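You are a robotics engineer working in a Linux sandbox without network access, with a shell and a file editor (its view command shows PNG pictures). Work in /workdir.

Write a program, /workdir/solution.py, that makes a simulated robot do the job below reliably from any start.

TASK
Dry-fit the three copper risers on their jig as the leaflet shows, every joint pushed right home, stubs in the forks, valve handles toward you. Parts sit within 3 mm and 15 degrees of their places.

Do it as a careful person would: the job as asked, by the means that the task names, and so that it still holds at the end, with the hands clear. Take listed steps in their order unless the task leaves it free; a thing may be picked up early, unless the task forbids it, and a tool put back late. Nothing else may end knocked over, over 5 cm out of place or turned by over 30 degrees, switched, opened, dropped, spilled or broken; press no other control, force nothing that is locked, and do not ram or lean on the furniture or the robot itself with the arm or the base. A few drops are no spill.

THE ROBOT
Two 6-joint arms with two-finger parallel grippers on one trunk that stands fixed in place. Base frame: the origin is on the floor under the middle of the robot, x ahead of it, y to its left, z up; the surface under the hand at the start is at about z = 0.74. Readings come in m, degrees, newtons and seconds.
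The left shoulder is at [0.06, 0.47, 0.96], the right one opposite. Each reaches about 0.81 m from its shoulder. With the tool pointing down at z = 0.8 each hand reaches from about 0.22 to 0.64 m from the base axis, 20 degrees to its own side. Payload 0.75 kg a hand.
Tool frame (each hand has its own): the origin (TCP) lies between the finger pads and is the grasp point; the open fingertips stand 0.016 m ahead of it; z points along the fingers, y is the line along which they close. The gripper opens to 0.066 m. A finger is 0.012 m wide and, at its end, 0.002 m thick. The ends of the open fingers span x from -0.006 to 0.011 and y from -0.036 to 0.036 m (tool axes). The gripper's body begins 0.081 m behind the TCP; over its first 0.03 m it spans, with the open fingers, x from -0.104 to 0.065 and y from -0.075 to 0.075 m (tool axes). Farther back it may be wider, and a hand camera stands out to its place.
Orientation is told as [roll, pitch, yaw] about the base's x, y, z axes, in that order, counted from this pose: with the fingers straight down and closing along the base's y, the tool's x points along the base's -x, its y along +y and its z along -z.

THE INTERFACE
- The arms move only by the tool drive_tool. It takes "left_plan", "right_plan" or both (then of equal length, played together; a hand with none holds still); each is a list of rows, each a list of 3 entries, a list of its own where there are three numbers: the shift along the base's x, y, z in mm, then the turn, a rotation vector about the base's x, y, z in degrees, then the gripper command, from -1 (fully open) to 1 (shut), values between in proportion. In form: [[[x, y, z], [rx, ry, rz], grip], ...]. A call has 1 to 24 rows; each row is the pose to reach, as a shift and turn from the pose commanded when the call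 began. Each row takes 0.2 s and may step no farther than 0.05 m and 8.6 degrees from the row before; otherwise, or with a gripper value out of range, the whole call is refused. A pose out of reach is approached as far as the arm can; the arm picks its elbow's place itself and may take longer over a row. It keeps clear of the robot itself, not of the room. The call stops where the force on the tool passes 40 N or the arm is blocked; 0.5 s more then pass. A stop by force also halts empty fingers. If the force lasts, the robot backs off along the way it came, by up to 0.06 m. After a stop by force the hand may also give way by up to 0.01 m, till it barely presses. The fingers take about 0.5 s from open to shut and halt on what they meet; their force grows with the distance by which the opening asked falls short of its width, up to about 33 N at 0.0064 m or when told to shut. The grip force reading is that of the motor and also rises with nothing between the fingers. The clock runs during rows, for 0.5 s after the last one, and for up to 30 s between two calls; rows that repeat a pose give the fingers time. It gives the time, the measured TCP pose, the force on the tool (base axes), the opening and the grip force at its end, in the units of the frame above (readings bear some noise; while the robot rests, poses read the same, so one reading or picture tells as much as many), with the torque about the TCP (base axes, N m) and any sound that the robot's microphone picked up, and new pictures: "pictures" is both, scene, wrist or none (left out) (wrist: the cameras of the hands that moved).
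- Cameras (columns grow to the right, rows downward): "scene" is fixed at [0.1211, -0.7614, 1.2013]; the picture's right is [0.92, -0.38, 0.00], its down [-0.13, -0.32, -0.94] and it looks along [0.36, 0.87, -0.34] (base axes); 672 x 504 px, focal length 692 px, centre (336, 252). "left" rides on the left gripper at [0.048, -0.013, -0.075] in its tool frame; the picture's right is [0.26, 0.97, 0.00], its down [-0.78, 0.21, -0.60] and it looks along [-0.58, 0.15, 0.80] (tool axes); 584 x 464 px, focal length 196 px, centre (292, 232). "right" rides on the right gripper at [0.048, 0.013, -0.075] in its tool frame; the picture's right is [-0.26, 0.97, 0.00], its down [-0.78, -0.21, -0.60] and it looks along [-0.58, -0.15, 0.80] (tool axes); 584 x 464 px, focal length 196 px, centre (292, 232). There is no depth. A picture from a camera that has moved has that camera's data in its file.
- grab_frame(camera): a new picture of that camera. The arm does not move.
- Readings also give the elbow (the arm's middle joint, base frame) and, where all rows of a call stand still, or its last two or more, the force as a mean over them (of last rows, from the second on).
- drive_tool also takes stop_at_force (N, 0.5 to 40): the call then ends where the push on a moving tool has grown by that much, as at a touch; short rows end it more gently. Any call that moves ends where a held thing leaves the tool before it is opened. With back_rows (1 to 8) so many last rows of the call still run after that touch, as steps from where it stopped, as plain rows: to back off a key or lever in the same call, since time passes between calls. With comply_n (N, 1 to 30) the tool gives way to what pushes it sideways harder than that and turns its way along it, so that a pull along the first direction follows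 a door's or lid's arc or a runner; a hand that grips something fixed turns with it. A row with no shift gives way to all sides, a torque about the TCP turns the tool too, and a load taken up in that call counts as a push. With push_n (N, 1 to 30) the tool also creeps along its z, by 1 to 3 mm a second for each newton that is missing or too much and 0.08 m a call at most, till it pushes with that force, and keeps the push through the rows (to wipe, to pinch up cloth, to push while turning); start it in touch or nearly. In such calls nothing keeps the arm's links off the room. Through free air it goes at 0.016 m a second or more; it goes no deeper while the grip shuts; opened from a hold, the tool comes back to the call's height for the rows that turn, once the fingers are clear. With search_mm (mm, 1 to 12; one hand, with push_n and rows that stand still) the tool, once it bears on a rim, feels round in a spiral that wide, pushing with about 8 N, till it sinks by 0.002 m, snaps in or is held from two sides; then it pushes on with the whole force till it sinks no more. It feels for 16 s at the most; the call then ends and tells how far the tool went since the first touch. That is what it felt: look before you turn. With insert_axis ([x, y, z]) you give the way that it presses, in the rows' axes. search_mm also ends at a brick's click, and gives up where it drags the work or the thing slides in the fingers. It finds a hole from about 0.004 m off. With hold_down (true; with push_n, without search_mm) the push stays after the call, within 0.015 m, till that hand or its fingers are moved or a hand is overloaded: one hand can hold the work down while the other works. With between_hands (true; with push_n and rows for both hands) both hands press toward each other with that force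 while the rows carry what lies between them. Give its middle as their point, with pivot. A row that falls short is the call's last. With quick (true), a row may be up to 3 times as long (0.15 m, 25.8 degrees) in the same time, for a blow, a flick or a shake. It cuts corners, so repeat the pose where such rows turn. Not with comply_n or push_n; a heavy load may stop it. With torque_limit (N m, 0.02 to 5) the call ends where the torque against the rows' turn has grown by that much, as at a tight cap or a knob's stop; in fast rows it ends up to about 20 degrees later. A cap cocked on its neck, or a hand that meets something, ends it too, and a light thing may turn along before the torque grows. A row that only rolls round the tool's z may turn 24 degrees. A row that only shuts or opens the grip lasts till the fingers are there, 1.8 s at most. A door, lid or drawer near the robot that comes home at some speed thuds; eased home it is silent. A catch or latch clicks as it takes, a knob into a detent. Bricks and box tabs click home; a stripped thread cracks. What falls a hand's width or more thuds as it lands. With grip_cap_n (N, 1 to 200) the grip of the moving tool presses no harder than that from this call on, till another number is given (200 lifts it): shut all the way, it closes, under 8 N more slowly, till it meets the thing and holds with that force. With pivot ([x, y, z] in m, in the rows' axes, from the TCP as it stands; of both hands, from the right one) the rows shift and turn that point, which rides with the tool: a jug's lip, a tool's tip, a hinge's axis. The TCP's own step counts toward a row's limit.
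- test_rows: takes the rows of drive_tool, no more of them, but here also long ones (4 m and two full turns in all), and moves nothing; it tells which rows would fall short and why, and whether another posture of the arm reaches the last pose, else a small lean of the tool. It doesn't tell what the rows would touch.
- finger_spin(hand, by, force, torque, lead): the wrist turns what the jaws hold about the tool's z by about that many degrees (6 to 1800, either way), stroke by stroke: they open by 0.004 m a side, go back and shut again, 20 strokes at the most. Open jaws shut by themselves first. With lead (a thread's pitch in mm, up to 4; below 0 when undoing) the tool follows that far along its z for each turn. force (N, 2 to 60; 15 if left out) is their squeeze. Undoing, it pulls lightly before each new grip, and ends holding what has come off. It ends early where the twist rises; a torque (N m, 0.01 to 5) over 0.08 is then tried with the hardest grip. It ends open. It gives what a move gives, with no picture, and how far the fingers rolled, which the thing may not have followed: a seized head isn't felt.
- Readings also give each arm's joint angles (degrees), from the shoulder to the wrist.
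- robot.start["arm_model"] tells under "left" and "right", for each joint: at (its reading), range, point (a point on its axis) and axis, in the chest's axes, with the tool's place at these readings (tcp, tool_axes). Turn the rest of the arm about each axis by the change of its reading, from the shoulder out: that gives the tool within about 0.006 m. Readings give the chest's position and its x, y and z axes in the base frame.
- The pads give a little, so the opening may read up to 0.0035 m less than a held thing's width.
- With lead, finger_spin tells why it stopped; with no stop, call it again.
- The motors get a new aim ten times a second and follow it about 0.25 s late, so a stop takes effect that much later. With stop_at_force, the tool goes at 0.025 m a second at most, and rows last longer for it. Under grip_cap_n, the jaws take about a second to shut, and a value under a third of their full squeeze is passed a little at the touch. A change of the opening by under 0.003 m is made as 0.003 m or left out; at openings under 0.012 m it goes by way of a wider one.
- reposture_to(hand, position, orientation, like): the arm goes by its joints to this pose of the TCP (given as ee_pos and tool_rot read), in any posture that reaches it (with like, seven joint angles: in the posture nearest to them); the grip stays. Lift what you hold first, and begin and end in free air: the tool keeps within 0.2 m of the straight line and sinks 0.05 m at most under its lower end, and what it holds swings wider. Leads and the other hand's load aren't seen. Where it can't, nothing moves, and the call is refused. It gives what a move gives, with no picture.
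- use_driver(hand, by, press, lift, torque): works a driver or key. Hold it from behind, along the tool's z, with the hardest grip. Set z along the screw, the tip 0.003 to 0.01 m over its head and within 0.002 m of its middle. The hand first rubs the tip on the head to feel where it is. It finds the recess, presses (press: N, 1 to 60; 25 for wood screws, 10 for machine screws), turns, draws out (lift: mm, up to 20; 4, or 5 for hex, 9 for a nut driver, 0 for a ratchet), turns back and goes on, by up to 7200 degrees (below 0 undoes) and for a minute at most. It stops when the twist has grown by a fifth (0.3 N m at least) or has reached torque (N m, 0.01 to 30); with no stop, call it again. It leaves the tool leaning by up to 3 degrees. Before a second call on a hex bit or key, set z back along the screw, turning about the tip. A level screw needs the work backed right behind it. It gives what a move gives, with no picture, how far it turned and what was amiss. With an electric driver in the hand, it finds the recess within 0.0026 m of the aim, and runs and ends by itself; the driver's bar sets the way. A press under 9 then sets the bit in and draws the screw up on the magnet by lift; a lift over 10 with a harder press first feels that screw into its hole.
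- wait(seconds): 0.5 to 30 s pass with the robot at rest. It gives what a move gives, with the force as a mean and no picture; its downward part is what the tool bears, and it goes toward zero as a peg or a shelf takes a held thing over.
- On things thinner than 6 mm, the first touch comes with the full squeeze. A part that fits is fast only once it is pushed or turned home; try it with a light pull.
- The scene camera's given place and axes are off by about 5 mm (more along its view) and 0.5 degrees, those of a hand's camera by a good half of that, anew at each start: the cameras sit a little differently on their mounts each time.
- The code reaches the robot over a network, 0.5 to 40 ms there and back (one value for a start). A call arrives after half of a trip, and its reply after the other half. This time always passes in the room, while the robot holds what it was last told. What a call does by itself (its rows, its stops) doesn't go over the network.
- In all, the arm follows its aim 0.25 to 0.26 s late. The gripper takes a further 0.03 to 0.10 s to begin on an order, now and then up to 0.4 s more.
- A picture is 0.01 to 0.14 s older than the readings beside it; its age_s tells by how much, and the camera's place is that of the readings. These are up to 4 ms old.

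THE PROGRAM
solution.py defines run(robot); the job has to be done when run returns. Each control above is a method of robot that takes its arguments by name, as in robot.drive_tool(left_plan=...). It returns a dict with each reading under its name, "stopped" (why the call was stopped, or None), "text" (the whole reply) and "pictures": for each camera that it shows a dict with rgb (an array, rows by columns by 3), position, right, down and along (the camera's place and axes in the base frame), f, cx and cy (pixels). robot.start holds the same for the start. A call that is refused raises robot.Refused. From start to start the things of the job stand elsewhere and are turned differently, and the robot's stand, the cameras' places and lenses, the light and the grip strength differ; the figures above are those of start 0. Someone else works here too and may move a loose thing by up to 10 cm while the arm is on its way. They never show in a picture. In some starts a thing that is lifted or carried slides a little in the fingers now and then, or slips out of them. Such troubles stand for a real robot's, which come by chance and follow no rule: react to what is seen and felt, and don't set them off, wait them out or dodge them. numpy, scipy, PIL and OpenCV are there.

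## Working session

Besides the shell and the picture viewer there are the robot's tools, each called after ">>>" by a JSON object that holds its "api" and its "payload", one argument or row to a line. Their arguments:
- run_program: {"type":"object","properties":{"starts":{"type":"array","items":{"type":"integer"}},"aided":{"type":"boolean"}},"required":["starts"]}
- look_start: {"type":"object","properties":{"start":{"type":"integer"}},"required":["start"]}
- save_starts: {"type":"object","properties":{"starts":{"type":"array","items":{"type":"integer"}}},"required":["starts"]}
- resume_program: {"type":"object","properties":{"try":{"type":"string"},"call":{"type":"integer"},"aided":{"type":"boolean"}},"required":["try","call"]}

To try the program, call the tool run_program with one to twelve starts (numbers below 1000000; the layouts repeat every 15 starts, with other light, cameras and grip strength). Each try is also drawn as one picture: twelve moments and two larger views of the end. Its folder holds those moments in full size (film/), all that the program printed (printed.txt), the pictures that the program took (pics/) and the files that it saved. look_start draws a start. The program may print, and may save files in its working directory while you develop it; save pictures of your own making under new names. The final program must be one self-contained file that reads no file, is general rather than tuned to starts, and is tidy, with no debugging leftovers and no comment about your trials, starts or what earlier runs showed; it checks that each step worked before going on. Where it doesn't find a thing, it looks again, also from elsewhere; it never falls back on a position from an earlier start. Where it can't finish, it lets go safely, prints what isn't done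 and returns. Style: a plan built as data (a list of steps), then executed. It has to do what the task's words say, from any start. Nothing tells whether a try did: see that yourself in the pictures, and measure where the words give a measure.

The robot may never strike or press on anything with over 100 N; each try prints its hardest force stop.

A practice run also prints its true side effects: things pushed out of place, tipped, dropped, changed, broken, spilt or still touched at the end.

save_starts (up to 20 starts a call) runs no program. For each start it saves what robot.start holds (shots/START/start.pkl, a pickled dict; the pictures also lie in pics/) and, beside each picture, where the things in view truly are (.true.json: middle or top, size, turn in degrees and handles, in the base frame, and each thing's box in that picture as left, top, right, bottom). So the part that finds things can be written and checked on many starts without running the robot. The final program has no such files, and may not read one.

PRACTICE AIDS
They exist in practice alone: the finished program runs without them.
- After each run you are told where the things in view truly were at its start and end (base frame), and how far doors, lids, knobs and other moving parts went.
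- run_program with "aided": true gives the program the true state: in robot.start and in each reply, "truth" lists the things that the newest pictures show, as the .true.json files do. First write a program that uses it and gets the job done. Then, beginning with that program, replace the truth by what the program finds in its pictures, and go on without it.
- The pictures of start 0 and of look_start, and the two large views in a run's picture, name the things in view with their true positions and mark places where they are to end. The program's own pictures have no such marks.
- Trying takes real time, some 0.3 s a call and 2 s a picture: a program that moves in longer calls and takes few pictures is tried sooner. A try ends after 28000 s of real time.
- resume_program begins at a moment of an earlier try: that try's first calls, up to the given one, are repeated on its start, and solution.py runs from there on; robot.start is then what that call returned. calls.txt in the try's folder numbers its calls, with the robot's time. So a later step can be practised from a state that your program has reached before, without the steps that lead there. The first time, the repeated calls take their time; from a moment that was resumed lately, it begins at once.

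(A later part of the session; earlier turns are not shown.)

View /workdir/tmp/m.png

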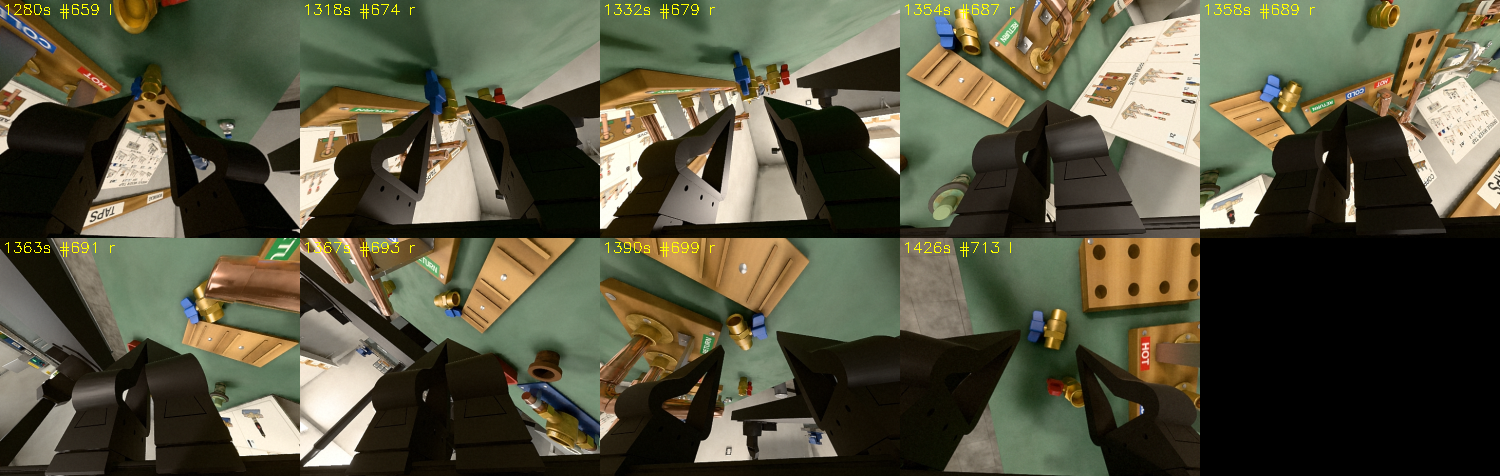

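```bash
cd /workdir; ls; ls 056* | head -80
```

```text
__pycache__
build.py
dev
pics
runs
shots
solution.py
src
start0
tmp
```

```bash
cd /workdir; wc -l src/*.py; cat src/h_work.py
```

```text
   167 src/a_base.py
   392 src/b_shapes.py
   255 src/c_arms.py
   190 src/d_vision.py
   230 src/e_survey.py
   194 src/f_plan.py
   327 src/g_job.py
   588 src/h_work.py
  2343 total


# ---------------------------------------------------------------- handling parts

class Handler(Planner):
    """Takes loose parts and sets them down."""

    def sights(self, arm, part):
        """Correct a resting part's place by a look from close by. Tells whether it is there."""
        view = self.look(arm)
        find_handle([view], opaque(self.things()), part)
        share = fit([view], opaque(self.things()), {part: on_bench(part, 3)}, shaky=(0.01, 0.01))[part]
        return share > 0.35 and view.mat_share(part) < 0.3

    def approach(self, arm, tool, opening):
        """Bring an empty hand to where it starts in on a part. If its jaws might meet something, they are set at rest."""
        self.park(self.other(arm))
        jaws = arm.movers(np.tile(arm.q, (6, 1)), np.linspace(arm.width, opening, 6))[1:3]
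        if clearance(jaws, self.things(), 5 * MM).min() < 4 * MM:
            self.park(arm)
        self.set_jaws(arm, opening)
        self.errand = arm, tool
        self.go(arm, arm.solve(tool @ shift(-BACK_OFF * Z)))

    def bring(self, arm, visit):
        """Bring the held part to where its way in begins."""
        self.errand = arm, visit.tool
        self.go(arm, arm.solve(shift(visit.way[-1]) @ visit.pose @ inv(arm.grip)))

    def headroom(self, tool, opening):
        """How far the gripper is above the bench."""
        return lowest((inv(self.bench) @ tool)[None], opening)[0]

    def grip(self, arm, part, grasp, tool):
        """Shut the jaws on a part and check its width. A finger that meets the bench is kept lightly on it meanwhile."""
        width, room = part.shape.grasps.width[grasp], self.headroom(tool, arm.opening)
        clear = shift((MM - room) * Z) @ tool if room < 0 else tool
        self.slide(arm, clear)
        self.settle(arm, clear, np.zeros(3), tool[:3, 2], 1.2 * MM, 1.5 * MM)
        if room < 0:
            self.push(arm, tool, Z, 1.5)
            self.set_jaws(arm, width + 4 * MM)
        self.set_jaws(arm, 0)
        if abs(arm.width - width) > 4.5 * MM:
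            self.let_go(arm, width)
            raise Lost(part)
        arm.held, arm.grasp, arm.grip = part, grasp, inv(part.shape.grasps.tool[grasp])
        arm.gauge, arm.bias = arm.width, np.eye(4)

    def let_go(self, arm, width=0):
        arm.held = None
        self.ease(arm)
        self.set_jaws(arm, min(max(arm.width + 2 * MM, width) + GAPE, OPEN))
        self.slide(arm, arm.pose() @ shift(-BACK_OFF * Z))

    def take(self, part, move):
        """Pick a part up. One that holds fast is let go again."""
        arm, visit = move.arm, move.visits[0]
        part.T = visit.pose
        self.approach(arm, visit.tool, visit.opening)
        if not self.sights(arm, part):
            if part not in self.confirmed:
                raise Lost(part)
            part.T = visit.pose
        if norm(twist_between(visit.pose, part.T)[3:]) > 14 * DEG:
            raise Trouble(f"a {part.name} is turned otherwise than the map had it")
        self.grip(arm, part, move.grasp, part.T @ inv(visit.pose) @ visit.tool)
        start = arm.pose()
        try:
            self.slide(arm, shift(visit.way[-1]) @ start)
        except Trouble:
            if arm.holds() and norm((arm.pose() - start)[:3, 3]) < 5 * MM:
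                self.let_go(arm)
            raise

    def in_grip(self, arm, doubt):
        """Put a held part half way back to square between the pads, to be fitted from there. Gives its spread.

        A cap is too short to show its tilt, and too light to turn in the jaws.
        """
        part, tool = arm.held, arm.pose()
        part.T = tool @ twisted(np.eye(4), arm.slip() * (1, 0.5, 1, 0.5, 1, 0.5)) @ inv(part.shape.grasps.tool[arm.grasp])
        degrees = 0.5 if part.name == "cap" else np.multiply((1.2, 3, 1.2) if part.shape.round else (2, 3, 2), doubt)
        return spread(tool[:3, :3], np.multiply((2, 0.6, 2), doubt), degrees, tool[:3, 3] - part.T[:3, 3])

    def set_down(self, arm, visit):
        """Lower the held part till it bears lightly on the bench, and leave it there."""
        part, tool = arm.held, visit.pose @ inv(arm.grip)
        self.bring(arm, visit)
        self.slide(arm, shift(5 * MM * Z) @ tool)
        self.push(arm, shift(-min(self.headroom(tool, 0), 2.5 * MM) * Z) @ tool, Z, 1.5)
        rest = shift((part.middle - apply(visit.pose, part.shape.middle)) * (1, 1, 0)) @ visit.pose
        self.let_go(arm)
        part.T = rest

    def stow(self, arm):
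        """Set the held part down anywhere, as it is held."""
        merit = np.where(np.arange(len(arm.held.shape.grasps)) == arm.grasp, 0, np.inf)
        moves = [move for stage in self.stages(arm.held) if (move := choose_grasp([arm], [stage], merit))]
        if not moves:
            raise Trouble(f"there is no place to set the {arm.held.name} down")
        self.set_down(arm, min(moves, key=lambda move: move.cost).visits[0])

    def unblocked(self, part, move, chosen=(), visits=()):
        """The part and its move, or those of a part that has to be moved out of the way first."""
        chosen, visits = [*chosen, part], [*visits, *move.visits]
        for thing in (thing for visit in move.visits for thing in visit.blockers if thing not in chosen):
            if clearing := self.staging(thing, self.last_use(thing), shunned=visits):
                return self.unblocked(thing, clearing, chosen, visits)
        return part, move

    def carry(self, part, move):
        self.take(part, move)
        self.set_down(move.arm, move.visits[1])

    def fetch(self, step):
        """Get a part for a step into a hand, held as the joint needs it. Gives the hand's move."""
        for _ in range(8):
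            self.take_stock()
            wanted, move, direct = self.next_move(step)
            part, move = self.unblocked(wanted, move)
            if direct and part is wanted:
                self.take(part, move)
                return move
            self.carry(part, move)
        raise Trouble(f"the {step.part} does not come to hand")

    def roll_out(self, part):
        """Roll a lying part away from what it rests against, by a light stroke over its crest. Tells if a hand could."""
        ways, before = np.outer((1, -1), across(part.T)), part.middle
        rooms = clearance([(part.shape, shift(12 * MM * ways + 6 * MM * Z) @ part.T)], self.things(part), 3 * MM)
        way = ways[np.argmax(rooms - MM * ways[:, 0])]
        crest = before + part.shape.half[0] * Z + np.outer((0, -0.3, 0.3), part.shape.half[2] * part.T[:3, 2])
        touch = self.fingering(part, crest - 2 * MM * way, Z, np.arange(0, 360, 20), np.arange(10, 70, 10))
        if not touch:
            return False
        arm, tool = touch
        self.approach(arm, tool, 0)
        if self.sights(arm, part):
            tool = shift(part.middle - before) @ tool
            self.slide(arm, shift(5 * MM * Z) @ tool)
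            self.settle(arm, shift(5 * MM * Z) @ tool, FINGERTIP, Z, MM, 2 * MM)
            for drawn in (0, 4, 8, 12):
                self.push(arm, shift(drawn * MM * way - MM * Z) @ tool, Z, 1)
            self.slide(arm, shift(12 * MM * Z) @ arm.pose() @ shift(-BACK_OFF / 2 * Z), 6 * MM)
        return True


# ---------------------------------------------------------------- making joints

GAP, FORK, ROUNDS = 4 * MM, 48 * MM, 45
SLIPPED = np.r_[np.full(3, 10 * MM), np.radians((20, 12, 20))]
ROCKING = ((0, 0), (2.5, 1), (-2.5, -1), (0, 2), (2.5, -2), (-2.5, 2), (0, -2), (2.5, 1), (-2.5, -1))
# How far a stub is left pushed back (mm) and dipped (degrees). An elbow holds its stub up only if it leans back.
POISE = {"cold": (1, 1), "hot": (1, 1), "return": (2.3, 1.5)}
# A valve's handle weighs its riser forward, so the arrester is left leaning back a little.
COUNTERPOISE = np.array([0.6 * MM, 0, 0, 0, 0.5 * DEG, 0])
STIR = (0.5, 0.7, 0.7, 0.7, 0.5)
SPIRAL = (*np.linspace(0.5, 2.2, 13), 1.6, 0.8)


def apart(T, seat):
    """How far a part's end is out from its seat, and how far aside."""
    x, y, z = (inv(seat) @ T)[:3, 3]
    return z, np.hypot(x, y)


def progress(part, seat):
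    out, aside = apart(part.T, seat)
    sunk = depth(part.name) - out
    return "entered" if sunk > 2.5 * MM and aside < max(3.5 * MM, 0.7 * sunk) else "outside"


def shows_bore(view, T):
    """Whether a picture shows a stub's dark bore where a cap at T has its face."""
    face, side = (view.pixels(apply(T, ring(radius * MM, z * MM))) for radius, z in ((2, 14), (6, 4)))
    return (unit(view.eye - T[:3, 3]) @ T[:3, 2] > 0.25 and sample(view.unscreened, face).all()
            and sample(view.rgb, face).mean() < 0.22 * sample(view.rgb, side).mean())


class Fitter(Handler):
    """Joins a held part to its riser under the other hand's camera."""

    def side_view(self, arm, place, heights, eyes, things, screens, nearest, slant=0.15):
        """Bring a camera to where it sees a part at some heights from the side, across the lines of sight of other eyes."""
        probes = apply(place, np.vstack([ring(9 * MM, z) for z in heights]))
        sights = unit(np.reshape(eyes, (-1, 3)) - probes.mean(0))
        self.go(arm, *viewpoints(arm, probes, things, screens, lambda way: 4 * (way @ place[:3, 2] - slant) ** 2
                                 + 4 * ((way @ sights.T) ** 2).sum(1), (nearest, 0.3)))

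    def watch(self, arm, step, visit, spent=()):
        """Post the other hand's camera at a joint, clear of all that the holding hand is to do there."""
        part, seat = arm.held, visit.pose
        tool = seat @ inv(arm.grip)
        stops = [arm.things(arm.solve(T)) for T in (shift(visit.way[1]) @ tool, tool, tool @ shift(-BACK_OFF * Z))]
        self.side_view(self.other(arm), seat, (6 * MM, 24 * MM), [apply(tool, EYE), *spent],
                       self.things() + sum(stops, arm.things()) + [Thing(part.name, part.shape, seat)],
                       opaque(self.things(part, self.mounted[step.below])) + stops[0], 0.09)

    def on_riser(self, key, doubt):
        """Put a mounted part at its place, to be fitted from there. Gives its spread, with `doubt` along x, y and z."""
        part = self.mounted[key]
        part.T = self.places[key]
        if part.name == "flange":
            return spread(np.eye(3), 0.3, 0.2)
        spin = 0.1 if part.shape.spins_freely(part.T) else 4
        return spread(np.eye(3), doubt, (2, 3, spin), part.middle - part.T[:3, 3])

    def measure(self, arm, step, pose, doubt):
        """Fit the held part and the one that takes it in both cameras. Gives the seat, as the holding arm counts it."""
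        part, base = arm.held, self.mounted[step.below]
        views = [self.look(arm), self.look(self.other(arm))]
        loose = {base: self.on_riser(step.below, (3.5 if is_level(pose) else 1.5, 1.5, 1)), part: self.in_grip(arm, doubt)}
        believed = views[0].T
        views[0].T = twisted(believed, 0.6 * twist_between(believed, inv(arm.bias) @ believed))
        part.T = views[0].T @ inv(believed) @ part.T
        shares = fit(views, opaque(self.things()), loose, [thing for thing in self.landmarks if thing is not base])
        socket = base.T @ outlet(step.base, step.part)
        if step.part == "cap" and progress(part, socket) == "entered":
            part.T = frame(swing(part.T[:3, 2], socket[:3, 2]) @ part.T[:3, :3], apply(socket, apart(part.T, socket)[0] * Z))
            sliding = spread(part.T[:3, :3], (0.4, 0.4, 2), 1.5)
            shares |= fit(views, opaque(self.things()), {part: sliding}, shaky=(0.01, 0.01))
        arm.bias = believed @ inv(views[0].T)
        part.T = arm.bias @ part.T
        arm.grip = inv(arm.pose()) @ part.T
        if shares[base] < 0.35 or shares[part] < 0.3:
            return None
        mouth, axis = apply(socket, depth(step.part) * Z), pose[:3, 2]
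        if step.part == "long tube":
            fork = apply(self.places[step.riser, "flange"], -FORK * X)
            axis = unit(unit((fork - mouth) * (1, 1, 0)) + 2 * DEG * Z)
        elif step.part == "cap":
            axis = base.T[:3, 2]
        return arm.bias @ frame(swing(pose[:3, 2], axis) @ pose[:3, :3], mouth - depth(step.part) * axis)

    def hover(self, arm, seat, out, lift=0):
        """Hold the part so far out from its seat."""
        T = shift(lift * Z) @ seat @ shift(out * Z) @ inv(arm.grip)
        if norm(twist_between(arm.pose(), T) / np.repeat((10 * MM, 4 * DEG), 3)) > 1:
            self.slide(arm, T, 6 * MM)
        self.settle(arm, T, arm.grip[:3, 3], seat[:3, 2], 1.2 * MM, 2 * MM)
        if norm((arm.held.T - T @ arm.grip)[:3, 3]) > 6 * MM:
            self.ease(arm)
            raise Trouble("something is in the way at the joint")

    def advance(self, arm, seat, out, force, radii=()):
        """Push the held part on till it is so far out from its seat. Tells how far out it is."""
        self.push(arm, seat @ shift(out * Z) @ inv(arm.grip), seat[:3, 2], force, radii)
        return apart(arm.held.T, seat)[0]

    def peck(self, arm, seat, place, firm):
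        """Try the part in the mouth; on a firm mouth, feel round for it. Tells whether it seems to have gone in."""
        mouth = depth(arm.held.name)
        plunge = max(6 * MM - apart(place, seat)[0], 3.5 * MM) if is_level(seat) else (2 if firm else 4.5) * MM
        self.hover(arm, seat, mouth + GAP)
        out = self.advance(arm, seat, mouth - min(plunge, 6 * MM), 0.5)
        if firm and out > mouth - 2.5 * MM:
            out = self.advance(arm, seat, mouth - 2 * MM, 2.5, SPIRAL)
        return out < mouth - 2.5 * MM

    def press_down(self, arm, step, seat, place):
        """Push an entered part, and all under it, to the bottom of their sockets."""
        seat = seat @ shift(min(apart(place, seat)[0] + MM, 0) * Z)
        if self.advance(arm, seat, MM, 2, STIR) < 6 * MM:
            self.advance(arm, seat, -0.5 * MM, 5, STIR)
        self.lay(arm, step, place)

    def press_in(self, arm, step, place, pushes):
        """Rock an entered stub or cap in by short steps till the riser, leaning back, yields no more; then right it."""
        side, pitch = across(place), 0.5 if step.part == "cap" else 3
        out, drift, stalls = apart(arm.held.T, place)[0], 0, 0
        for yaw, nod in ROCKING[:pushes]:
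            line = twisted(place, np.r_[-drift * side, (yaw * Z + (pitch + nod) * side) * DEG])
            self.advance(arm, line, out - 3.5 * MM, 2.5, STIR)
            before, out = out, apart(arm.held.T, place)[0]
            drift = np.clip(drift + 0.5 * (arm.held.T - place)[:3, 3] @ side, -3 * MM, 3 * MM)
            stalls = (stalls + 1) * (before - out < 0.8 * MM)
            if out < -6 * MM or stalls > 2 * (out > -3.5 * MM):
                break
        self.lay(arm, step, place, max(out + 4 * MM, 0))

    def lay(self, arm, step, place, out=0):
        """Hold an entered part at ease, in line with its place, and so right the riser. A level one stays so far out."""
< truncated lines 293-296 >
...* DEG * across(place)), fork) @ shift(-fork) @ place @ shift((out - lean * MM) * Z)
        else:
            rest = twisted(place @ shift(apart(arm.held.T, place)[0] * Z), COUNTERPOISE * (step.part == "arrester"))
        for _ in range(3):
            self.slide(arm, rest @ inv(arm.grip), 3 * MM, free=False)
            if norm((arm.held.T - rest)[:3, 3]) < MM:
                return

    def join(self, arm, step, visit, doubt):
        """Measure and act by turns till the held part is pressed home. When that drags on, watch from elsewhere.

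        Tells how the part was last seen: home, entered or outside.
        """
        mouth, level, state = depth(step.part), is_level(visit.pose), progress(arm.held, visit.pose)
        rest, skew, spent, stale, presses, watches, setbacks = None, np.zeros(3), [], np.inf, 0, 0, 0
        for left in reversed(range(ROUNDS)):
            if setbacks > 7:
                break
            try:
                if stale > 6 and watches < 6:
                    watches, doubt = watches + 1, max(doubt, 1.5)
                    self.watch(arm, step, visit, spent)
                    spent, stale = spent[-1:] + [self.other(arm).camera()[:3, 3]], 0
                seat = self.measure(arm, step, visit.pose, doubt)
                if seat is None:
                    doubt, stale, setbacks = 3, stale + 4, setbacks + 1
                    continue
                (out, aside), place, state = apart(arm.held.T, seat), arm.bias @ visit.pose, progress(arm.held, seat)
                doubt, stale, setbacks = 1, stale + 1, max(setbacks - 0.5, 0)
                if state == "entered" and presses and out < 1.5 * MM:
                    if level or apart(arm.held.T, place)[1] > MM:
                        self.lay(arm, step, place)
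                    return "home"
                if not left or state == "entered" and presses > 5 or (np.abs(arm.slip()) > SLIPPED).any():
                    break
                if state == "entered" and (presses != 2 or step.part != "long tube"):
                    presses, stale = presses + 1, stale - (not presses)
                    if level:
                        doubtful = step.part == "long tube" and out > mouth - 4 * MM
                        self.press_in(arm, step, place, 2 if doubtful else len(ROCKING))
                    else:
                        self.press_down(arm, step, seat if rest is None else rest, place)
                elif out < mouth + MM:
                    miss = np.cross(np.cross(seat[:3, 2], (arm.held.T - seat)[:3, 3]), seat[:3, 2]) * (1, 1, 0)
                    skew = np.clip(skew - 0.5 * miss * (aside < 2 * MM), -MM, MM)
                    self.hover(arm, seat if rest is None else rest, mouth + GAP)
                elif aside > 2.5 * MM or out > mouth + 2.5 * GAP:
                    if step.part == "long tube" and aside > 10 * MM:
                        self.hover(arm, seat, mouth + GAP, 17 * MM)
                    self.hover(arm, seat, mouth + GAP)
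                else:
                    rest, presses = seat, 0
                    any(self.peck(arm, shift(skew) @ seat, place, step.base == "flange") for _ in range(1 if level else 3))
            except Trouble as trouble:
                if not arm.holds():
                    raise
                self.report("Trouble:", trouble)
                setbacks += 2.5
        return state

    def withdraw(self, arm, visit):
        """Draw the held part out of its joint, and out of the fork."""
        if apart(arm.held.T, visit.pose)[1] < 15 * MM:
            for offset in visit.way[1:]:
                self.slide(arm, shift(offset) @ visit.pose @ inv(arm.grip), 6 * MM, free=False)

    def fault(self, step, views):
        """Fit a mounted part and the one that takes it. Tells if it is gone, amiss, or a cap that slid out; else None."""
        part, base, place = self.mounted[step.key], self.mounted[step.below], self.places[step.key]
        loose = {base: self.on_riser(step.below, (1.5, 1.5, 1)), part: self.on_riser(step.key, 1.5 + np.abs(place[:3, 2]))}
        share = 1
        find_handle(views, opaque(self.things()), part)
        for _ in range(3):
            if share < 0.5:
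                part.T = base.T @ outlet(step.base, step.part)
            share = fit(views, opaque(self.things()), loose, [thing for thing in self.landmarks if thing is not base])[part]
        if step.part == "cap" and any(shows_bore(view, part.T) for view in views):
            return "gone"
        if share < 0.4:
            part.T = place
            return "amiss"
        if step.part == "cap" and apart(part.T, place)[0] > 1.6 * MM:
            return "out"
        turned = 0 if part.shape.round else abs(twist_between(place, part.T)[5])
        astray = norm(part.middle - apply(place, part.shape.middle))
        out = apart(part.T, base.T @ outlet(step.base, step.part))[0]
        if max(out, astray) > 2.2 * MM or turned > (8 if "valve" in part.name else 4) * DEG:
            return "amiss"
        return None

    def look_over(self, step):
        """New pictures of a mounted part's joint, one from each hand."""
        part, views = self.mounted[step.key], []
        for arm in self.arms:
            self.park(self.other(arm))
            self.side_view(arm, self.places[step.key], (6 * MM, 24 * MM, 2 * part.shape.middle[2]),
                           [view.eye for view in views], self.things(), opaque(self.things(part, self.mounted[step.below])),
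                           0.12, 0.6 if step.part == "cap" and not views else 0.15)
            views.append(self.look(arm))
        return views

    def fasten(self, arm, step, visit, doubt=1.5):
        """Join the held part and let go of it. Tells whether it is seen to sit right.

        When joining fails, a part that may be in its joint is left there. Another is drawn back.
        """
        part, state = arm.held, None
        with suppress(Trouble):
            state = self.join(arm, step, visit, doubt)
            if state == "outside":
                self.withdraw(arm, visit)
        if state == "outside" and progress(part, visit.pose) == "outside":
            raise Unjoined(f"the {step} does not go in")
        self.loose.remove(part)
        self.mounted[step.key] = part
        self.let_go(arm)
        return state == "home" and not self.fault(step, [self.look(arm), self.look(self.other(arm))])

    def push_home(self, step):
        """Push a cap and its stub back home with the shut fingertips, in short steps, till the pictures show them there."""
        cap, place = self.mounted[step.key], self.places[step.key]
        self.mounted[step.below].T = self.places[step.below]
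        touch = self.fingering(cap, [apply(cap.T, TOPS["cap"] * MM * Z)], cap.T[:3, 2], (-20, 0, 20), (50, 60, 70))
        if not touch:
            raise Trouble(f"no hand can get at the {step}")
        (arm, tool), axis = touch, place[:3, 2]
        self.park(*self.arms)
        self.set_jaws(arm, 0)
        self.go(arm, arm.solve(shift(25 * MM * axis) @ tool))
        pushing = arm.things(arm.solve(tool))
        self.side_view(self.other(arm), place, (0, 14 * MM), [apply(tool, EYE)], self.things() + arm.things() + pushing,
                       opaque(self.things(cap, self.mounted[step.below])) + pushing, 0.09)
        gap, least = 5 * MM, -apart(cap.T, place)[0] - 5 * MM
        self.slide(arm, shift(gap * axis) @ tool, 6 * MM)
        while gap > least:
            self.fault(step, [self.look(arm), self.look(self.other(arm))])
            if apart(cap.T, place)[0] < 0.8 * MM:
                break
            gap -= 1.2 * MM
            self.push(arm, shift(gap * axis) @ tool, axis, 0.5)
        self.slide(arm, shift(25 * MM * axis) @ arm.pose(), 6 * MM)


# ---------------------------------------------------------------- the whole job

TRIES = {"survey": 3, "tow": 8, "make_room": 15, "mount": 8, "review": 8, "refit": 3, "nudge": 3}


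class Job(Fitter):
    """Works through the agenda. A task may give further tasks, which are done before the rest."""

    def tow(self):
        """Draw a standing valve that no hand can take to where one can, by a tube put into its socket."""
        valve = next((part for part in self.loose if "valve" in part.name and not is_level(part.T)
                      and not choose_grasp(self.arms, [self.source(part)], part.shape.carrying)), None)
        if not valve:
            return []
        step = Step("tow bar", "bench", valve.name)
        self.places |= {step.below: valve.T, step.key: valve.T @ outlet(step.base, step.part)}
        tube, move, haul = self.towing(valve, step)
        part, move = self.unblocked(tube, move)
        if part is not tube:
            self.carry(part, move)
            return [("tow",)]
        arm, visit = move.arm, move.visits[1]
        self.take(tube, move)
        self.bring(arm, visit)
        self.mounted[step.below] = valve
        try:
            if self.join(arm, step, visit, 1.5) != "outside":
                self.park(self.other(arm))
                self.slide(arm, shift(2.5 * MM * Z) @ arm.pose(), 3 * MM)
                self.slide(arm, shift(haul) @ arm.pose(), 4 * MM, free=False)
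                valve.T = shift(haul) @ valve.T
            self.slide(arm, shift(28 * MM * Z) @ arm.pose(), 4 * MM, free=False)
        finally:
            del self.mounted[step.below]
        self.recover(Lost(valve))
        return [("tow",)]

    def make_room(self):
        """Free the parts that have rolled into a corner, and move those that the risers would shut in."""
        for part in [part for part in self.loose if part.shape.round and is_level(part.T)]:
            if not choose_grasp(self.arms, [self.source(part)], part.shape.carrying) and self.roll_out(part):
                self.recover(Lost(part))
                return [("make_room",)]
        for wanted in [part for part in self.loose if self.crowds_jig(part)]:
            while self.crowds_jig(wanted) and self.shut_in(wanted) and (move := self.staging(wanted, self.last_use(wanted))):
                self.carry(*self.unblocked(wanted, move))
        return []

    def mount(self, step):
        if step.key in self.mounted:
            return [("review", step)]
        move = self.fetch(step)
        self.bring(move.arm, move.visits[1])
        return [] if self.fasten(move.arm, step, move.visits[1]) else [("review", step)]

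    def remount(self, step):
        self.mounted.pop(step.key, None)
        return reviews(*step.below) + [("mount", step), ("review", step)]

    def review(self, step):
        """Look at a mounted part anew. A fault counts when two pairs of pictures show it."""
        faults = []
        while step.key in self.mounted and len(set(faults)) == len(faults):
            faults.append(self.fault(step, self.look_over(step)))
            if not faults[-1]:
                return []
        if step.key not in self.mounted or faults[-1] == "gone":
            return self.remount(step)
        return [("nudge" if faults[-1] == "out" else "refit", step)]

    def nudge(self, step):
        """Push a cap home, and see that the riser's top has stayed put."""
        self.push_home(step)
        return reviews(step.riser, *["arrester"] * ((step.riser, "arrester") in self.mounted), "cap")

    def refit(self, step):
        """Take hold of a mounted part again, turn it to face the right way, and seat it."""
        if step.key not in self.mounted:
            return self.remount(step)
        part, place = self.mounted[step.key], self.places[step.key]
        spins = [0] if part.shape.round else [twist_between(place, part.T)[5], 0]
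        move = choose_grasp(self.arms, [self.target(part, step, spin=spin) for spin in spins], part.shape.joining)
        if not move:
            raise Trouble(f"no hand can get at the {step}")
        arm, now, then = move.arm, move.visits[0], move.visits[-1]
        self.approach(arm, now.tool, now.opening)
        try:
            self.grip(arm, part, move.grasp, part.T @ inv(place @ frame(turn(2, spins[0]))) @ now.tool)
        except Lost:
            return self.remount(step)
        with suppress(Trouble):
            if abs(spins[0]) > 8 * DEG:
                self.lay(arm, step, place)
        self.loose.append(self.mounted.pop(step.key))
        self.fasten(arm, step, then, 3)
        return [("review", step)]

    def recover(self, trouble):
        """Note a snag, empty the hands, and look for the parts whose places are no longer known."""
        if self.errand:
            self.snags.append(self.errand)
        lost = [trouble.part] if isinstance(trouble, Lost) and trouble.part in self.loose else []
        for arm in self.arms:
            if arm.held and not arm.holds():
                lost.append(arm.held)
                arm.held = None
        self.loose = [part for part in self.loose if part not in lost]
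        for arm in self.arms:
            if arm.held:
                self.stow(arm)
        if lost or isinstance(trouble, Missing):
            self.search(near=lost[0].middle if lost else None)
            self.confirmed = [part for part in self.loose for old in lost if norm(part.middle - old.middle) < 8 * MM]

    def work(self, agenda):
        """Do the tasks in turn, recovering and trying again when one goes wrong. Gives those that are not done."""
        agenda, tried, skipped, trouble = list(agenda), Counter(), [], None
        while agenda:
            task = action, *steps = agenda[0]
            tried[task] += 1
            if tried[task] > TRIES[action]:
                if action in ("survey", "mount"):
                    break
                del agenda[0]
                skipped += [task] if steps else []
                continue
            try:
                if trouble:
                    self.recover(trouble)
                self.errand = None
                self.report(*task)
                agenda[:1], trouble = getattr(self, action)(*steps) or [], None
            except Trouble as new:
                self.report("Trouble:", new)
                trouble = new
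                if isinstance(trouble, Unjoined):
                    agenda[:0] = reviews(*steps[0].below)
                elif action == "mount":
                    agenda[:0] = [("make_room",)]
        return skipped + agenda

    def leave(self):
        """Set down what is held, and bring both hands clear of the work."""
        for _ in range(4):
            try:
                self.recover(None)
                return self.park(*self.arms)
            except Trouble as trouble:
                self.report("Trouble:", trouble)


def run(robot):
    job = Job(robot)
    undone = job.work(AGENDA)
    job.leave()
    for task in undone:
        print("Not done:", *task)
    if not undone:
        print("All three risers are fitted and checked.")
```

```bash
cd /workdir; cat src/g_job.py
```

```text
# ---------------------------------------------------------------- the plan

class Step(namedtuple("Step", "part riser base")):
    """A part goes on a riser, into or onto its base."""

    @property
    def key(self):
        return self.riser, self.part

    @property
    def below(self):
        return self.riser, self.base

    def __str__(self):
        return f"{self.part} of the {self.riser} riser"


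PLAN = [
    Step("medium tube", "cold", "flange"), Step("medium tube", "hot", "flange"), Step("medium tube", "return", "flange"),
    Step("tee", "cold", "medium tube"), Step("tee", "hot", "medium tube"), Step("elbow", "return", "medium tube"),
    Step("long tube", "cold", "tee"), Step("long tube", "hot", "tee"), Step("long tube", "return", "elbow"),
    Step("cap", "cold", "long tube"), Step("cap", "hot", "long tube"), Step("cap", "return", "long tube"),
    Step("short tube", "cold", "tee"), Step("short tube", "hot", "tee"),
    Step("blue valve", "cold", "short tube"), Step("red valve", "hot", "short tube"),
    Step("arrester", "cold", "blue valve"), Step("arrester", "hot", "red valve"),
]

MOUNTING = [("mount", step) for step in PLAN]
AGENDA = ([("survey",), ("tow",), ("make_room",), *MOUNTING[:6], ("make_room",), *MOUNTING[6:]]
          + [("review", step) for part in ("blue valve", "red valve", "arrester", "cap")
             for step in PLAN if step.part == part])

# First views of the left hand (x, y, z in cm; azimuth, tilt, roll in degrees); the right hand mirrors them.
SURVEY = [(34, 18, 93, -30, 5, 0), (45, 27, 93, 20, 30, -60), (42, 14, 93, 5, 55, 0), (36, -2, 93, -20, 40, -40),
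          (52, 8, 94, -15, 58, -150), (54, 22, 94, 10, 50, -160), (43, 2, 93, -55, 35, 120), (33, 8, 93, -50, 15, 90),
          (50, 8, 93, -85, 60, 0), (44, 0, 96, -75, 80, -20)]
# Stretches of the bench to look over, from the jig (mm), and the room that things not yet seen may take.
ZONES = [(-230, 290), (-210, 150), (-70, 140), (-40, 270), (70, 220), (60, 50), (40, -170), (-200, -170), (-190, 0)]
UNSEEN = Shape(box((200, 900), (-900, 900), (700, 860), False),
               Hull([(x, y, z) for x, z in ((560, 740), (900, 740), (900, 1100), (770, 1100)) for y in (-900, 900)], False))
CLUTTER = Shape(box((-312, 200), (-400, 400), (-BOARD, 66), False))


def reviews(riser, *parts):
    """The tasks of looking at those of the named parts that a riser has."""
    return [("review", step) for part in parts for step in PLAN if step.key == (riser, part)]


def is_level(T):
    return abs(T[2, 2]) < 0.5


def across(T):
    """The level direction across a level part: a turn about it lifts the part's outer end."""
    return unit(np.cross(T[:3, 2], Z))


def ring(radius, z=0):
    return turn(2, np.arange(6) * np.pi / 3)[:, :, 0] * radius + z * Z


# ---------------------------------------------------------------- knowing the bench

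class Surveyor(Body):
    """Keeps the map: the fixtures, the loose parts, and the mounted ones with their places, by riser and name."""

    def __init__(self, robot):
        super().__init__(robot)
        self.fixtures, self.loose, self.mounted, self.places = [Thing("bench", UNSEEN, np.eye(4))], [], {}, {}
        self.vanished, self.confirmed, self.snags, self.errand = [], [], [], None

    def things(self, *but):
        return [thing for thing in [*self.fixtures, *self.mounted.values(), *self.loose] if thing not in but]

    def go(self, arm, *goals):
        """Move to the first of these postures to which there is a clear way; the narrower the way, the slower."""
        for berth, q in itertools.product(BERTHS, goals):
            path = route(arm, q, self.things(arm.held) + self.other(arm).things(), berth)
            if path is not None:
                return self.move({arm: path}, berth + 4 * MM)
        raise NoWay(f"the {arm.name} arm finds no clear way")

    def park(self, *arms):
        """Bring arms to their rest. If one is hemmed in by the other, that goes first."""
        for arm in arms:
            if np.abs(arm.q - PARK).max() > 5 * DEG:
                try:
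                    self.go(arm, PARK)
                except NoWay:
                    self.go(self.other(arm), PARK)
                    self.go(arm, PARK)

    def look(self, arm):
        """A new picture. Loose parts in whose places it shows the bare mat are noted."""
        view = View(self.robot.grab_frame(camera=arm.name)["pictures"][arm.name], arm, self.other(arm))
        self.vanished += [part for part in self.loose if view.frames(part.middle) and view.mat_share(part) > 0.85
                          and not hidden(part.middle[None], view.eye, opaque(self.things(part)), 5 * MM)]
        return view

    def take_stock(self):
        for part in self.vanished:
            if part in self.loose and part not in self.confirmed:
                raise Lost(part)

    def photograph(self):
        """The first pictures, each time from a slightly different height."""
        self.move({arm: PARK for arm in self.arms})
        views, lift = [], RNG.uniform(0, 1.5)
        for arm in self.arms:
            for x, y, z, azimuth, tilt, roll in SURVEY:
                R = leaning(-arm.sign * azimuth * DEG, tilt * DEG, -arm.sign * roll * DEG)
                self.go(arm, arm.solve(frame(R, np.array([x, -arm.sign * y, z + lift]) / 100)))
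                views.append(self.look(arm))
            self.park(arm)
        return views

    def furnish(self, jig, points):
        self.jig, self.bench = Thing("jig", JIG, jig), jig @ shift(-BOARD * MM * Z)
        self.fixtures = [Thing("bench", BENCH, jig), self.jig, Thing("plinth", PLINTH, np.eye(4)),
                         Thing("leaflet", LEAFLET, find_leaflet(points, jig))]
        self.fixtures += [Thing("furniture", shape, jig) for shape in (RACK, CRADLE, *NEIGHBOURS)]
        for riser, place in FLANGES.items():
            self.places[riser, "flange"] = jig @ place
            self.mounted[riser, "flange"] = Thing("flange", FLANGE, self.places[riser, "flange"])
        for part, riser, base in PLAN:
            self.places[riser, part] = self.places[riser, base] @ outlet(base, part)
        self.landmarks = [self.jig, *self.mounted.values()]

    def missing(self):
        have = Counter(thing.name for thing in self.things())
        return list((Counter(step.part for step in PLAN) - have).elements())

    def scout(self, spots, slant):
        """Look down on spots of the bench, each from a direction taken by chance."""
        views, clutter = [], Thing("clutter", CLUTTER, self.jig.T)
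        self.fixtures.append(clutter)
        for spot in spots:
            arm, wish = self.left if spot[1] > 0 else self.right, unit(Z + slant * ring(1)[RNG.integers(6)])
            try:
                self.park(self.other(arm))
                self.go(arm, *viewpoints(arm, spot + ring(70 * MM), self.things(), self.things(clutter),
                                         lambda way: 8 * (1 - way @ wish), (0.16, 0.25)))
                views.append(self.look(arm))
            except Trouble:
                continue
        self.fixtures.remove(clutter)
        return views

    def search(self, views=(), near=None):
        """Find the missing parts: near a spot, if there is one to suspect, then all over the bench."""
        self.park(*self.arms)
        views, zones = list(views), apply(self.bench, np.c_[ZONES, np.full(len(ZONES), 10)] * MM)
        rounds = [(zones, 0.2, near is not None), (zones, 0.7, near is not None), (zones, 0.7, True)]
        if near is not None:
            rounds[1] = rounds[0]
            rounds[0] = (np.r_[near[:2], BENCH_HEIGHT + 10 * MM] + ring(50 * MM)[[0, 2, 3, 5]], 0.5, True)
        for spots, slant, anyhow in rounds:
            views += self.scout(spots, slant)
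            chart = Chart(views, self.jig.T)
            self.loose = [part for part in self.loose if not chart.lacks(part)]
            self.loose += find_parts(chart, self.missing(), self.things(), anyhow)
            if not self.missing():
                break
        self.park(*self.arms)

    def survey(self):
        views = self.photograph()
        points = calibrate(self.arms, views)
        self.furnish(find_jig(views), points)
        self.search(views)


# ---------------------------------------------------------------- choosing what to do

class Planner(Surveyor):
    """Finds grasps, and places on the bench to change them."""

    def station(self, part, poses, way, built, **options):
        fixed = self.fixtures[1:] + [thing for thing in built or self.mounted.values() if thing is not part]
        movable = [thing for thing in self.loose if thing is not part]
        return Station(part.shape, poses, way, self.bench, fixed, movable, self.snags, **options)

    def resting(self, part, T, built=None, far=False):
        """The station of a part that rests at T. If that is far off, the hand may lean well over to the side."""
        kind, spins = part.shape, np.zeros(1)
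        poses = shift(max(-apply(inv(self.bench) @ T, kind.skin)[:, 2].min(), 0) * Z) @ T @ kind.likenesses
        if kind.spins_freely(T):
            spins = np.arange(0, 360, 10) * DEG
        elif kind.round:
            spins = np.add.outer((0, 180), np.arange(-30, 31, 5) if far else (-10, 0, 10)).ravel() * DEG
            poses = poses @ frame(turn(2, np.arctan2(poses[:, 2, 1], poses[:, 2, 0])))
        poses = (poses[:, None] @ frame(turn(2, spins))).reshape(-1, 4, 4)
        stubs = [thing for thing in built or self.mounted.values() if is_level(thing.T)]
        roofed = clearance([(kind, shift(np.outer((30, 45), MM * Z)) @ T)], stubs, 20 * MM).min() < 15 * MM
        way = np.outer((0, 8) if roofed else (0, 15, 45), MM * Z)
        return self.station(part, poses, way, built, costs=3 * roofed, dip=9 * MM * far)

    def source(self, part, built=None):
        return self.resting(part, part.T, built, min(norm(part.middle - arm.shoulder) for arm in self.arms) > 0.64)

    def target(self, part, step, built=None, spin=0):
        """The station at a step's joint. A stub comes down into its fork, and the jaws close level on what lies level."""
        place = self.places[step.key]
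        poses = place @ frame(turn(2, np.arange(0, 360, 6) * DEG if part.shape.round else [spin]))
        axis, up = place[:3, 2] * MM, self.bench[:3, 2] * MM
        if not is_level(place):
            return self.station(part, poses, [-axis, 14 * axis, 28 * axis], built, care=4)
        way = [-6 * axis, 17 * axis, 18 * axis + 24 * up if step.part == "long tube" else 28 * axis]
        costs = 20 * np.abs(poses[:, 2, 1]) ** (2 if step.part == "long tube" else 3)
        return self.station(part, poses, way, built, costs=costs, care=4)

    def built_before(self, step):
        """The flanges and the parts that are to be in place before a step."""
        return self.landmarks[1:] + [Thing(name, KINDS[name], self.places[riser, name])
                                     for name, riser, _ in PLAN[:PLAN.index(step)]]

    def free_spots(self, part, shunned):
        """The roomiest spots before the jig, off the bench's edge and the shunned visits' sweep: left, middle and right."""
        x, y = grid(np.arange(-270, -140, 10), np.arange(-220, 290, 10))
        spots = apply(self.bench, np.c_[x, y, 0 * x] * MM)
        gaps = [thing.shape.distance(apply(inv(thing.T), spots + 5 * MM * Z)) for thing in self.things(part)[1:]]
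        gaps += [norm((spots[:, None] + 40 * MM * Z - visit.sweep) * (1, 1, 0.6)).min(1) - 25 * MM for visit in shunned]
        room = np.min(gaps + [(x + 320) / 2 * MM], 0)
        merit = np.minimum(room, norm(part.shape.half) + 45 * MM) - 0.1 * np.abs(spots[:, 0] - 0.38)
        sides = np.digitize(spots[:, 1], (-0.06, 0.08)) + 9 * (room < 23 * MM)
        return [spots[sides == side][merit[sides == side].argmax()] for side in range(3) if side in sides]

    def stages(self, part, built=None, shunned=()):
        """The stations where a part may be set down."""
        kind = part.shape
        rests = kind.rests[:{"tee": 2, "elbow": 1}.get(part.name, 2 if abs(part.T[2, 2]) < 0.9 else 1)]
        poses = [frame(self.bench[:3, :3] @ turn(2, yaw * DEG), spot) @ rest
                 for spot in self.free_spots(part, shunned) for rest in rests
                 for yaw in range(0, 1 if kind.spins_freely(rest) else 180 if "tube" in part.name else 360, 20)]
        room = clearance([(kind, np.reshape(poses, (-1, 4, 4)))], self.things(part)[1:], 15 * MM)
        return [self.resting(part, T, built) for T in itertools.compress(poses, room > 14 * MM)]

    def staging(self, part, step, limit=np.inf, shunned=()):
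        """The best move that sets a part down where it can be taken for its step, or failing that, anywhere."""
        kind, built = part.shape, self.built_before(step)
        source, stages, target = self.source(part), self.stages(part, built, shunned), self.target(part, step, built)
        onward, best = [(target, kind.joining)] + ([] if limit < np.inf else [(None, 0)]), None
        if not choose_grasp(self.arms, [source], kind.carrying, limit):
            return None
        for goal, merit in onward:
            bounds = [bound(self.arms, [source, stage], kind.carrying)
                      + (bound(self.arms, [stage, goal], merit) if goal else 0) for stage in stages]
            for rank, i in enumerate(np.argsort(bounds)):
                if bounds[i] + 0.1 * rank < limit:
                    second = choose_grasp(self.arms, [stages[i], goal], merit, limit) if goal else Move(20, None, None, None)
                    first = second and choose_grasp(self.arms, [source, stages[i]], kind.carrying, limit - second.cost)
                    if first:
                        best = first._replace(cost=first.cost + second.cost)
                        limit = best.cost
            if best:
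                return best
        return None

    def next_move(self, step):
        """The part to take for a step, the move, and whether that move goes to the joint."""
        parts = [part for part in self.loose if part.name == step.part]
        if not parts:
            raise Missing(f"no {step.part} is to be found")
        target, best, limit = self.target(parts[0], step), None, np.inf
        for part in parts:
            target = self.target(part, step) if self.crowds_jig(part) or self.crowds_jig(parts[0]) else target
            move = choose_grasp(self.arms, [self.source(part), target], part.shape.joining, limit)
            if move:
                best, limit = (part, move, True), move.cost
        ideal = choose_grasp(self.arms, [target], parts[0].shape.joining)
        if not ideal:
            raise Trouble(f"no hand can reach the {step.riser} riser with a {step.part}")
        for part in parts:
            move = limit - DETOUR > ideal.cost + 1.5 and self.staging(part, step, limit - DETOUR)
            if move:
                best, limit = (part, move, False), move.cost + DETOUR
        if not best:
            raise Lost(parts[0], "lies where no hand can take it")
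        return best

    def towing(self, valve, step):
        """The long tube to tow a valve by, the move, and the shortest haul along the jig that brings it in easy reach."""
        poses, up, options = self.places[step.key] @ frame(turn(2, np.arange(0, 360, 6) * DEG)), MM * Z, []
        for side in (1, -1):
            hauls = (self.jig.T[:3, :3] @ (3, side * length, 0) * MM for length in range(60, 240, 20))
            haul = next((haul for haul in hauls if choose_grasp(
                self.arms, [self.resting(valve, shift(0.9 * haul) @ valve.T)], valve.shape.carrying, 3)), None)
            track = [] if haul is None else [(valve.shape, shift(np.outer(np.linspace(0.1, 1, 10), haul)) @ valve.T)]
            if not track or clearance(track, [*self.fixtures[1:], *self.mounted.values()], ROOM).min() < 0:
                continue
            way = [-up, 14 * up, haul / 2, haul, haul + 28 * up, 28 * up]
            for tube in (part for part in self.loose if part.name == "long tube"):
                stations = [self.source(tube), self.station(tube, poses, way, None)]
                if move := choose_grasp(self.arms, stations, tube.shape.joining):
                    move.visits[1].blockers += [part for part in self.loose if part is not valve
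                                                and clearance(track, [part], 10 * MM).min() < 10 * MM]
                    options.append((tube, move, haul))
        if not options:
            raise Trouble(f"the {valve.name} cannot be brought within reach")
        return min(options, key=lambda option: option[1].cost)

    def fingering(self, part, points, outward, azimuths, tilts):
        """The arm and the tool frame that best put the edge of the shut fingertips on one of some points of a part."""
        R = leaning(*np.radians(grid(azimuths, tilts, (0, 180))))
        inward, options = -outward @ R, []
        for arm, point in itertools.product(self.arms, points):
            tools = frame(R, point) @ shift(-FINGERTIP - 5 * MM * np.sign(inward * X))
            q = arm.solve(np.vstack([tools, tools @ shift(-BACK_OFF * Z)]))
            room = clearance(arm.movers(np.nan_to_num(q), 0), self.things(part), 10 * MM).reshape(2, -1).min(0)
            costs = strain(q).reshape(2, -1).max(0) + 3 * angle_between(inward, Z) ** 2 - room / MM
            options += [(costs[i], arm, tools[i]) for i in np.flatnonzero(np.isfinite(costs) & (room > 0))]
        return min(options, key=lambda option: option[0])[1:] if options else None

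    def crowds_jig(self, part):
        x, y, _ = apply(inv(self.jig.T), part.middle)
        return x > -0.14 and abs(y) < 0.3

    def last_use(self, part):
        return [step for step in PLAN if step.part == part.name][-1]

    def shut_in(self, part):
        """Whether the risers will make a part much harder to take by the time it is needed."""
        now, later = (choose_grasp(self.arms, [self.source(part, built)], part.shape.carrying)
                      for built in (None, self.built_before(self.last_use(part))))
        return bool(now) and (not later or later.cost > now.cost + 2)
```

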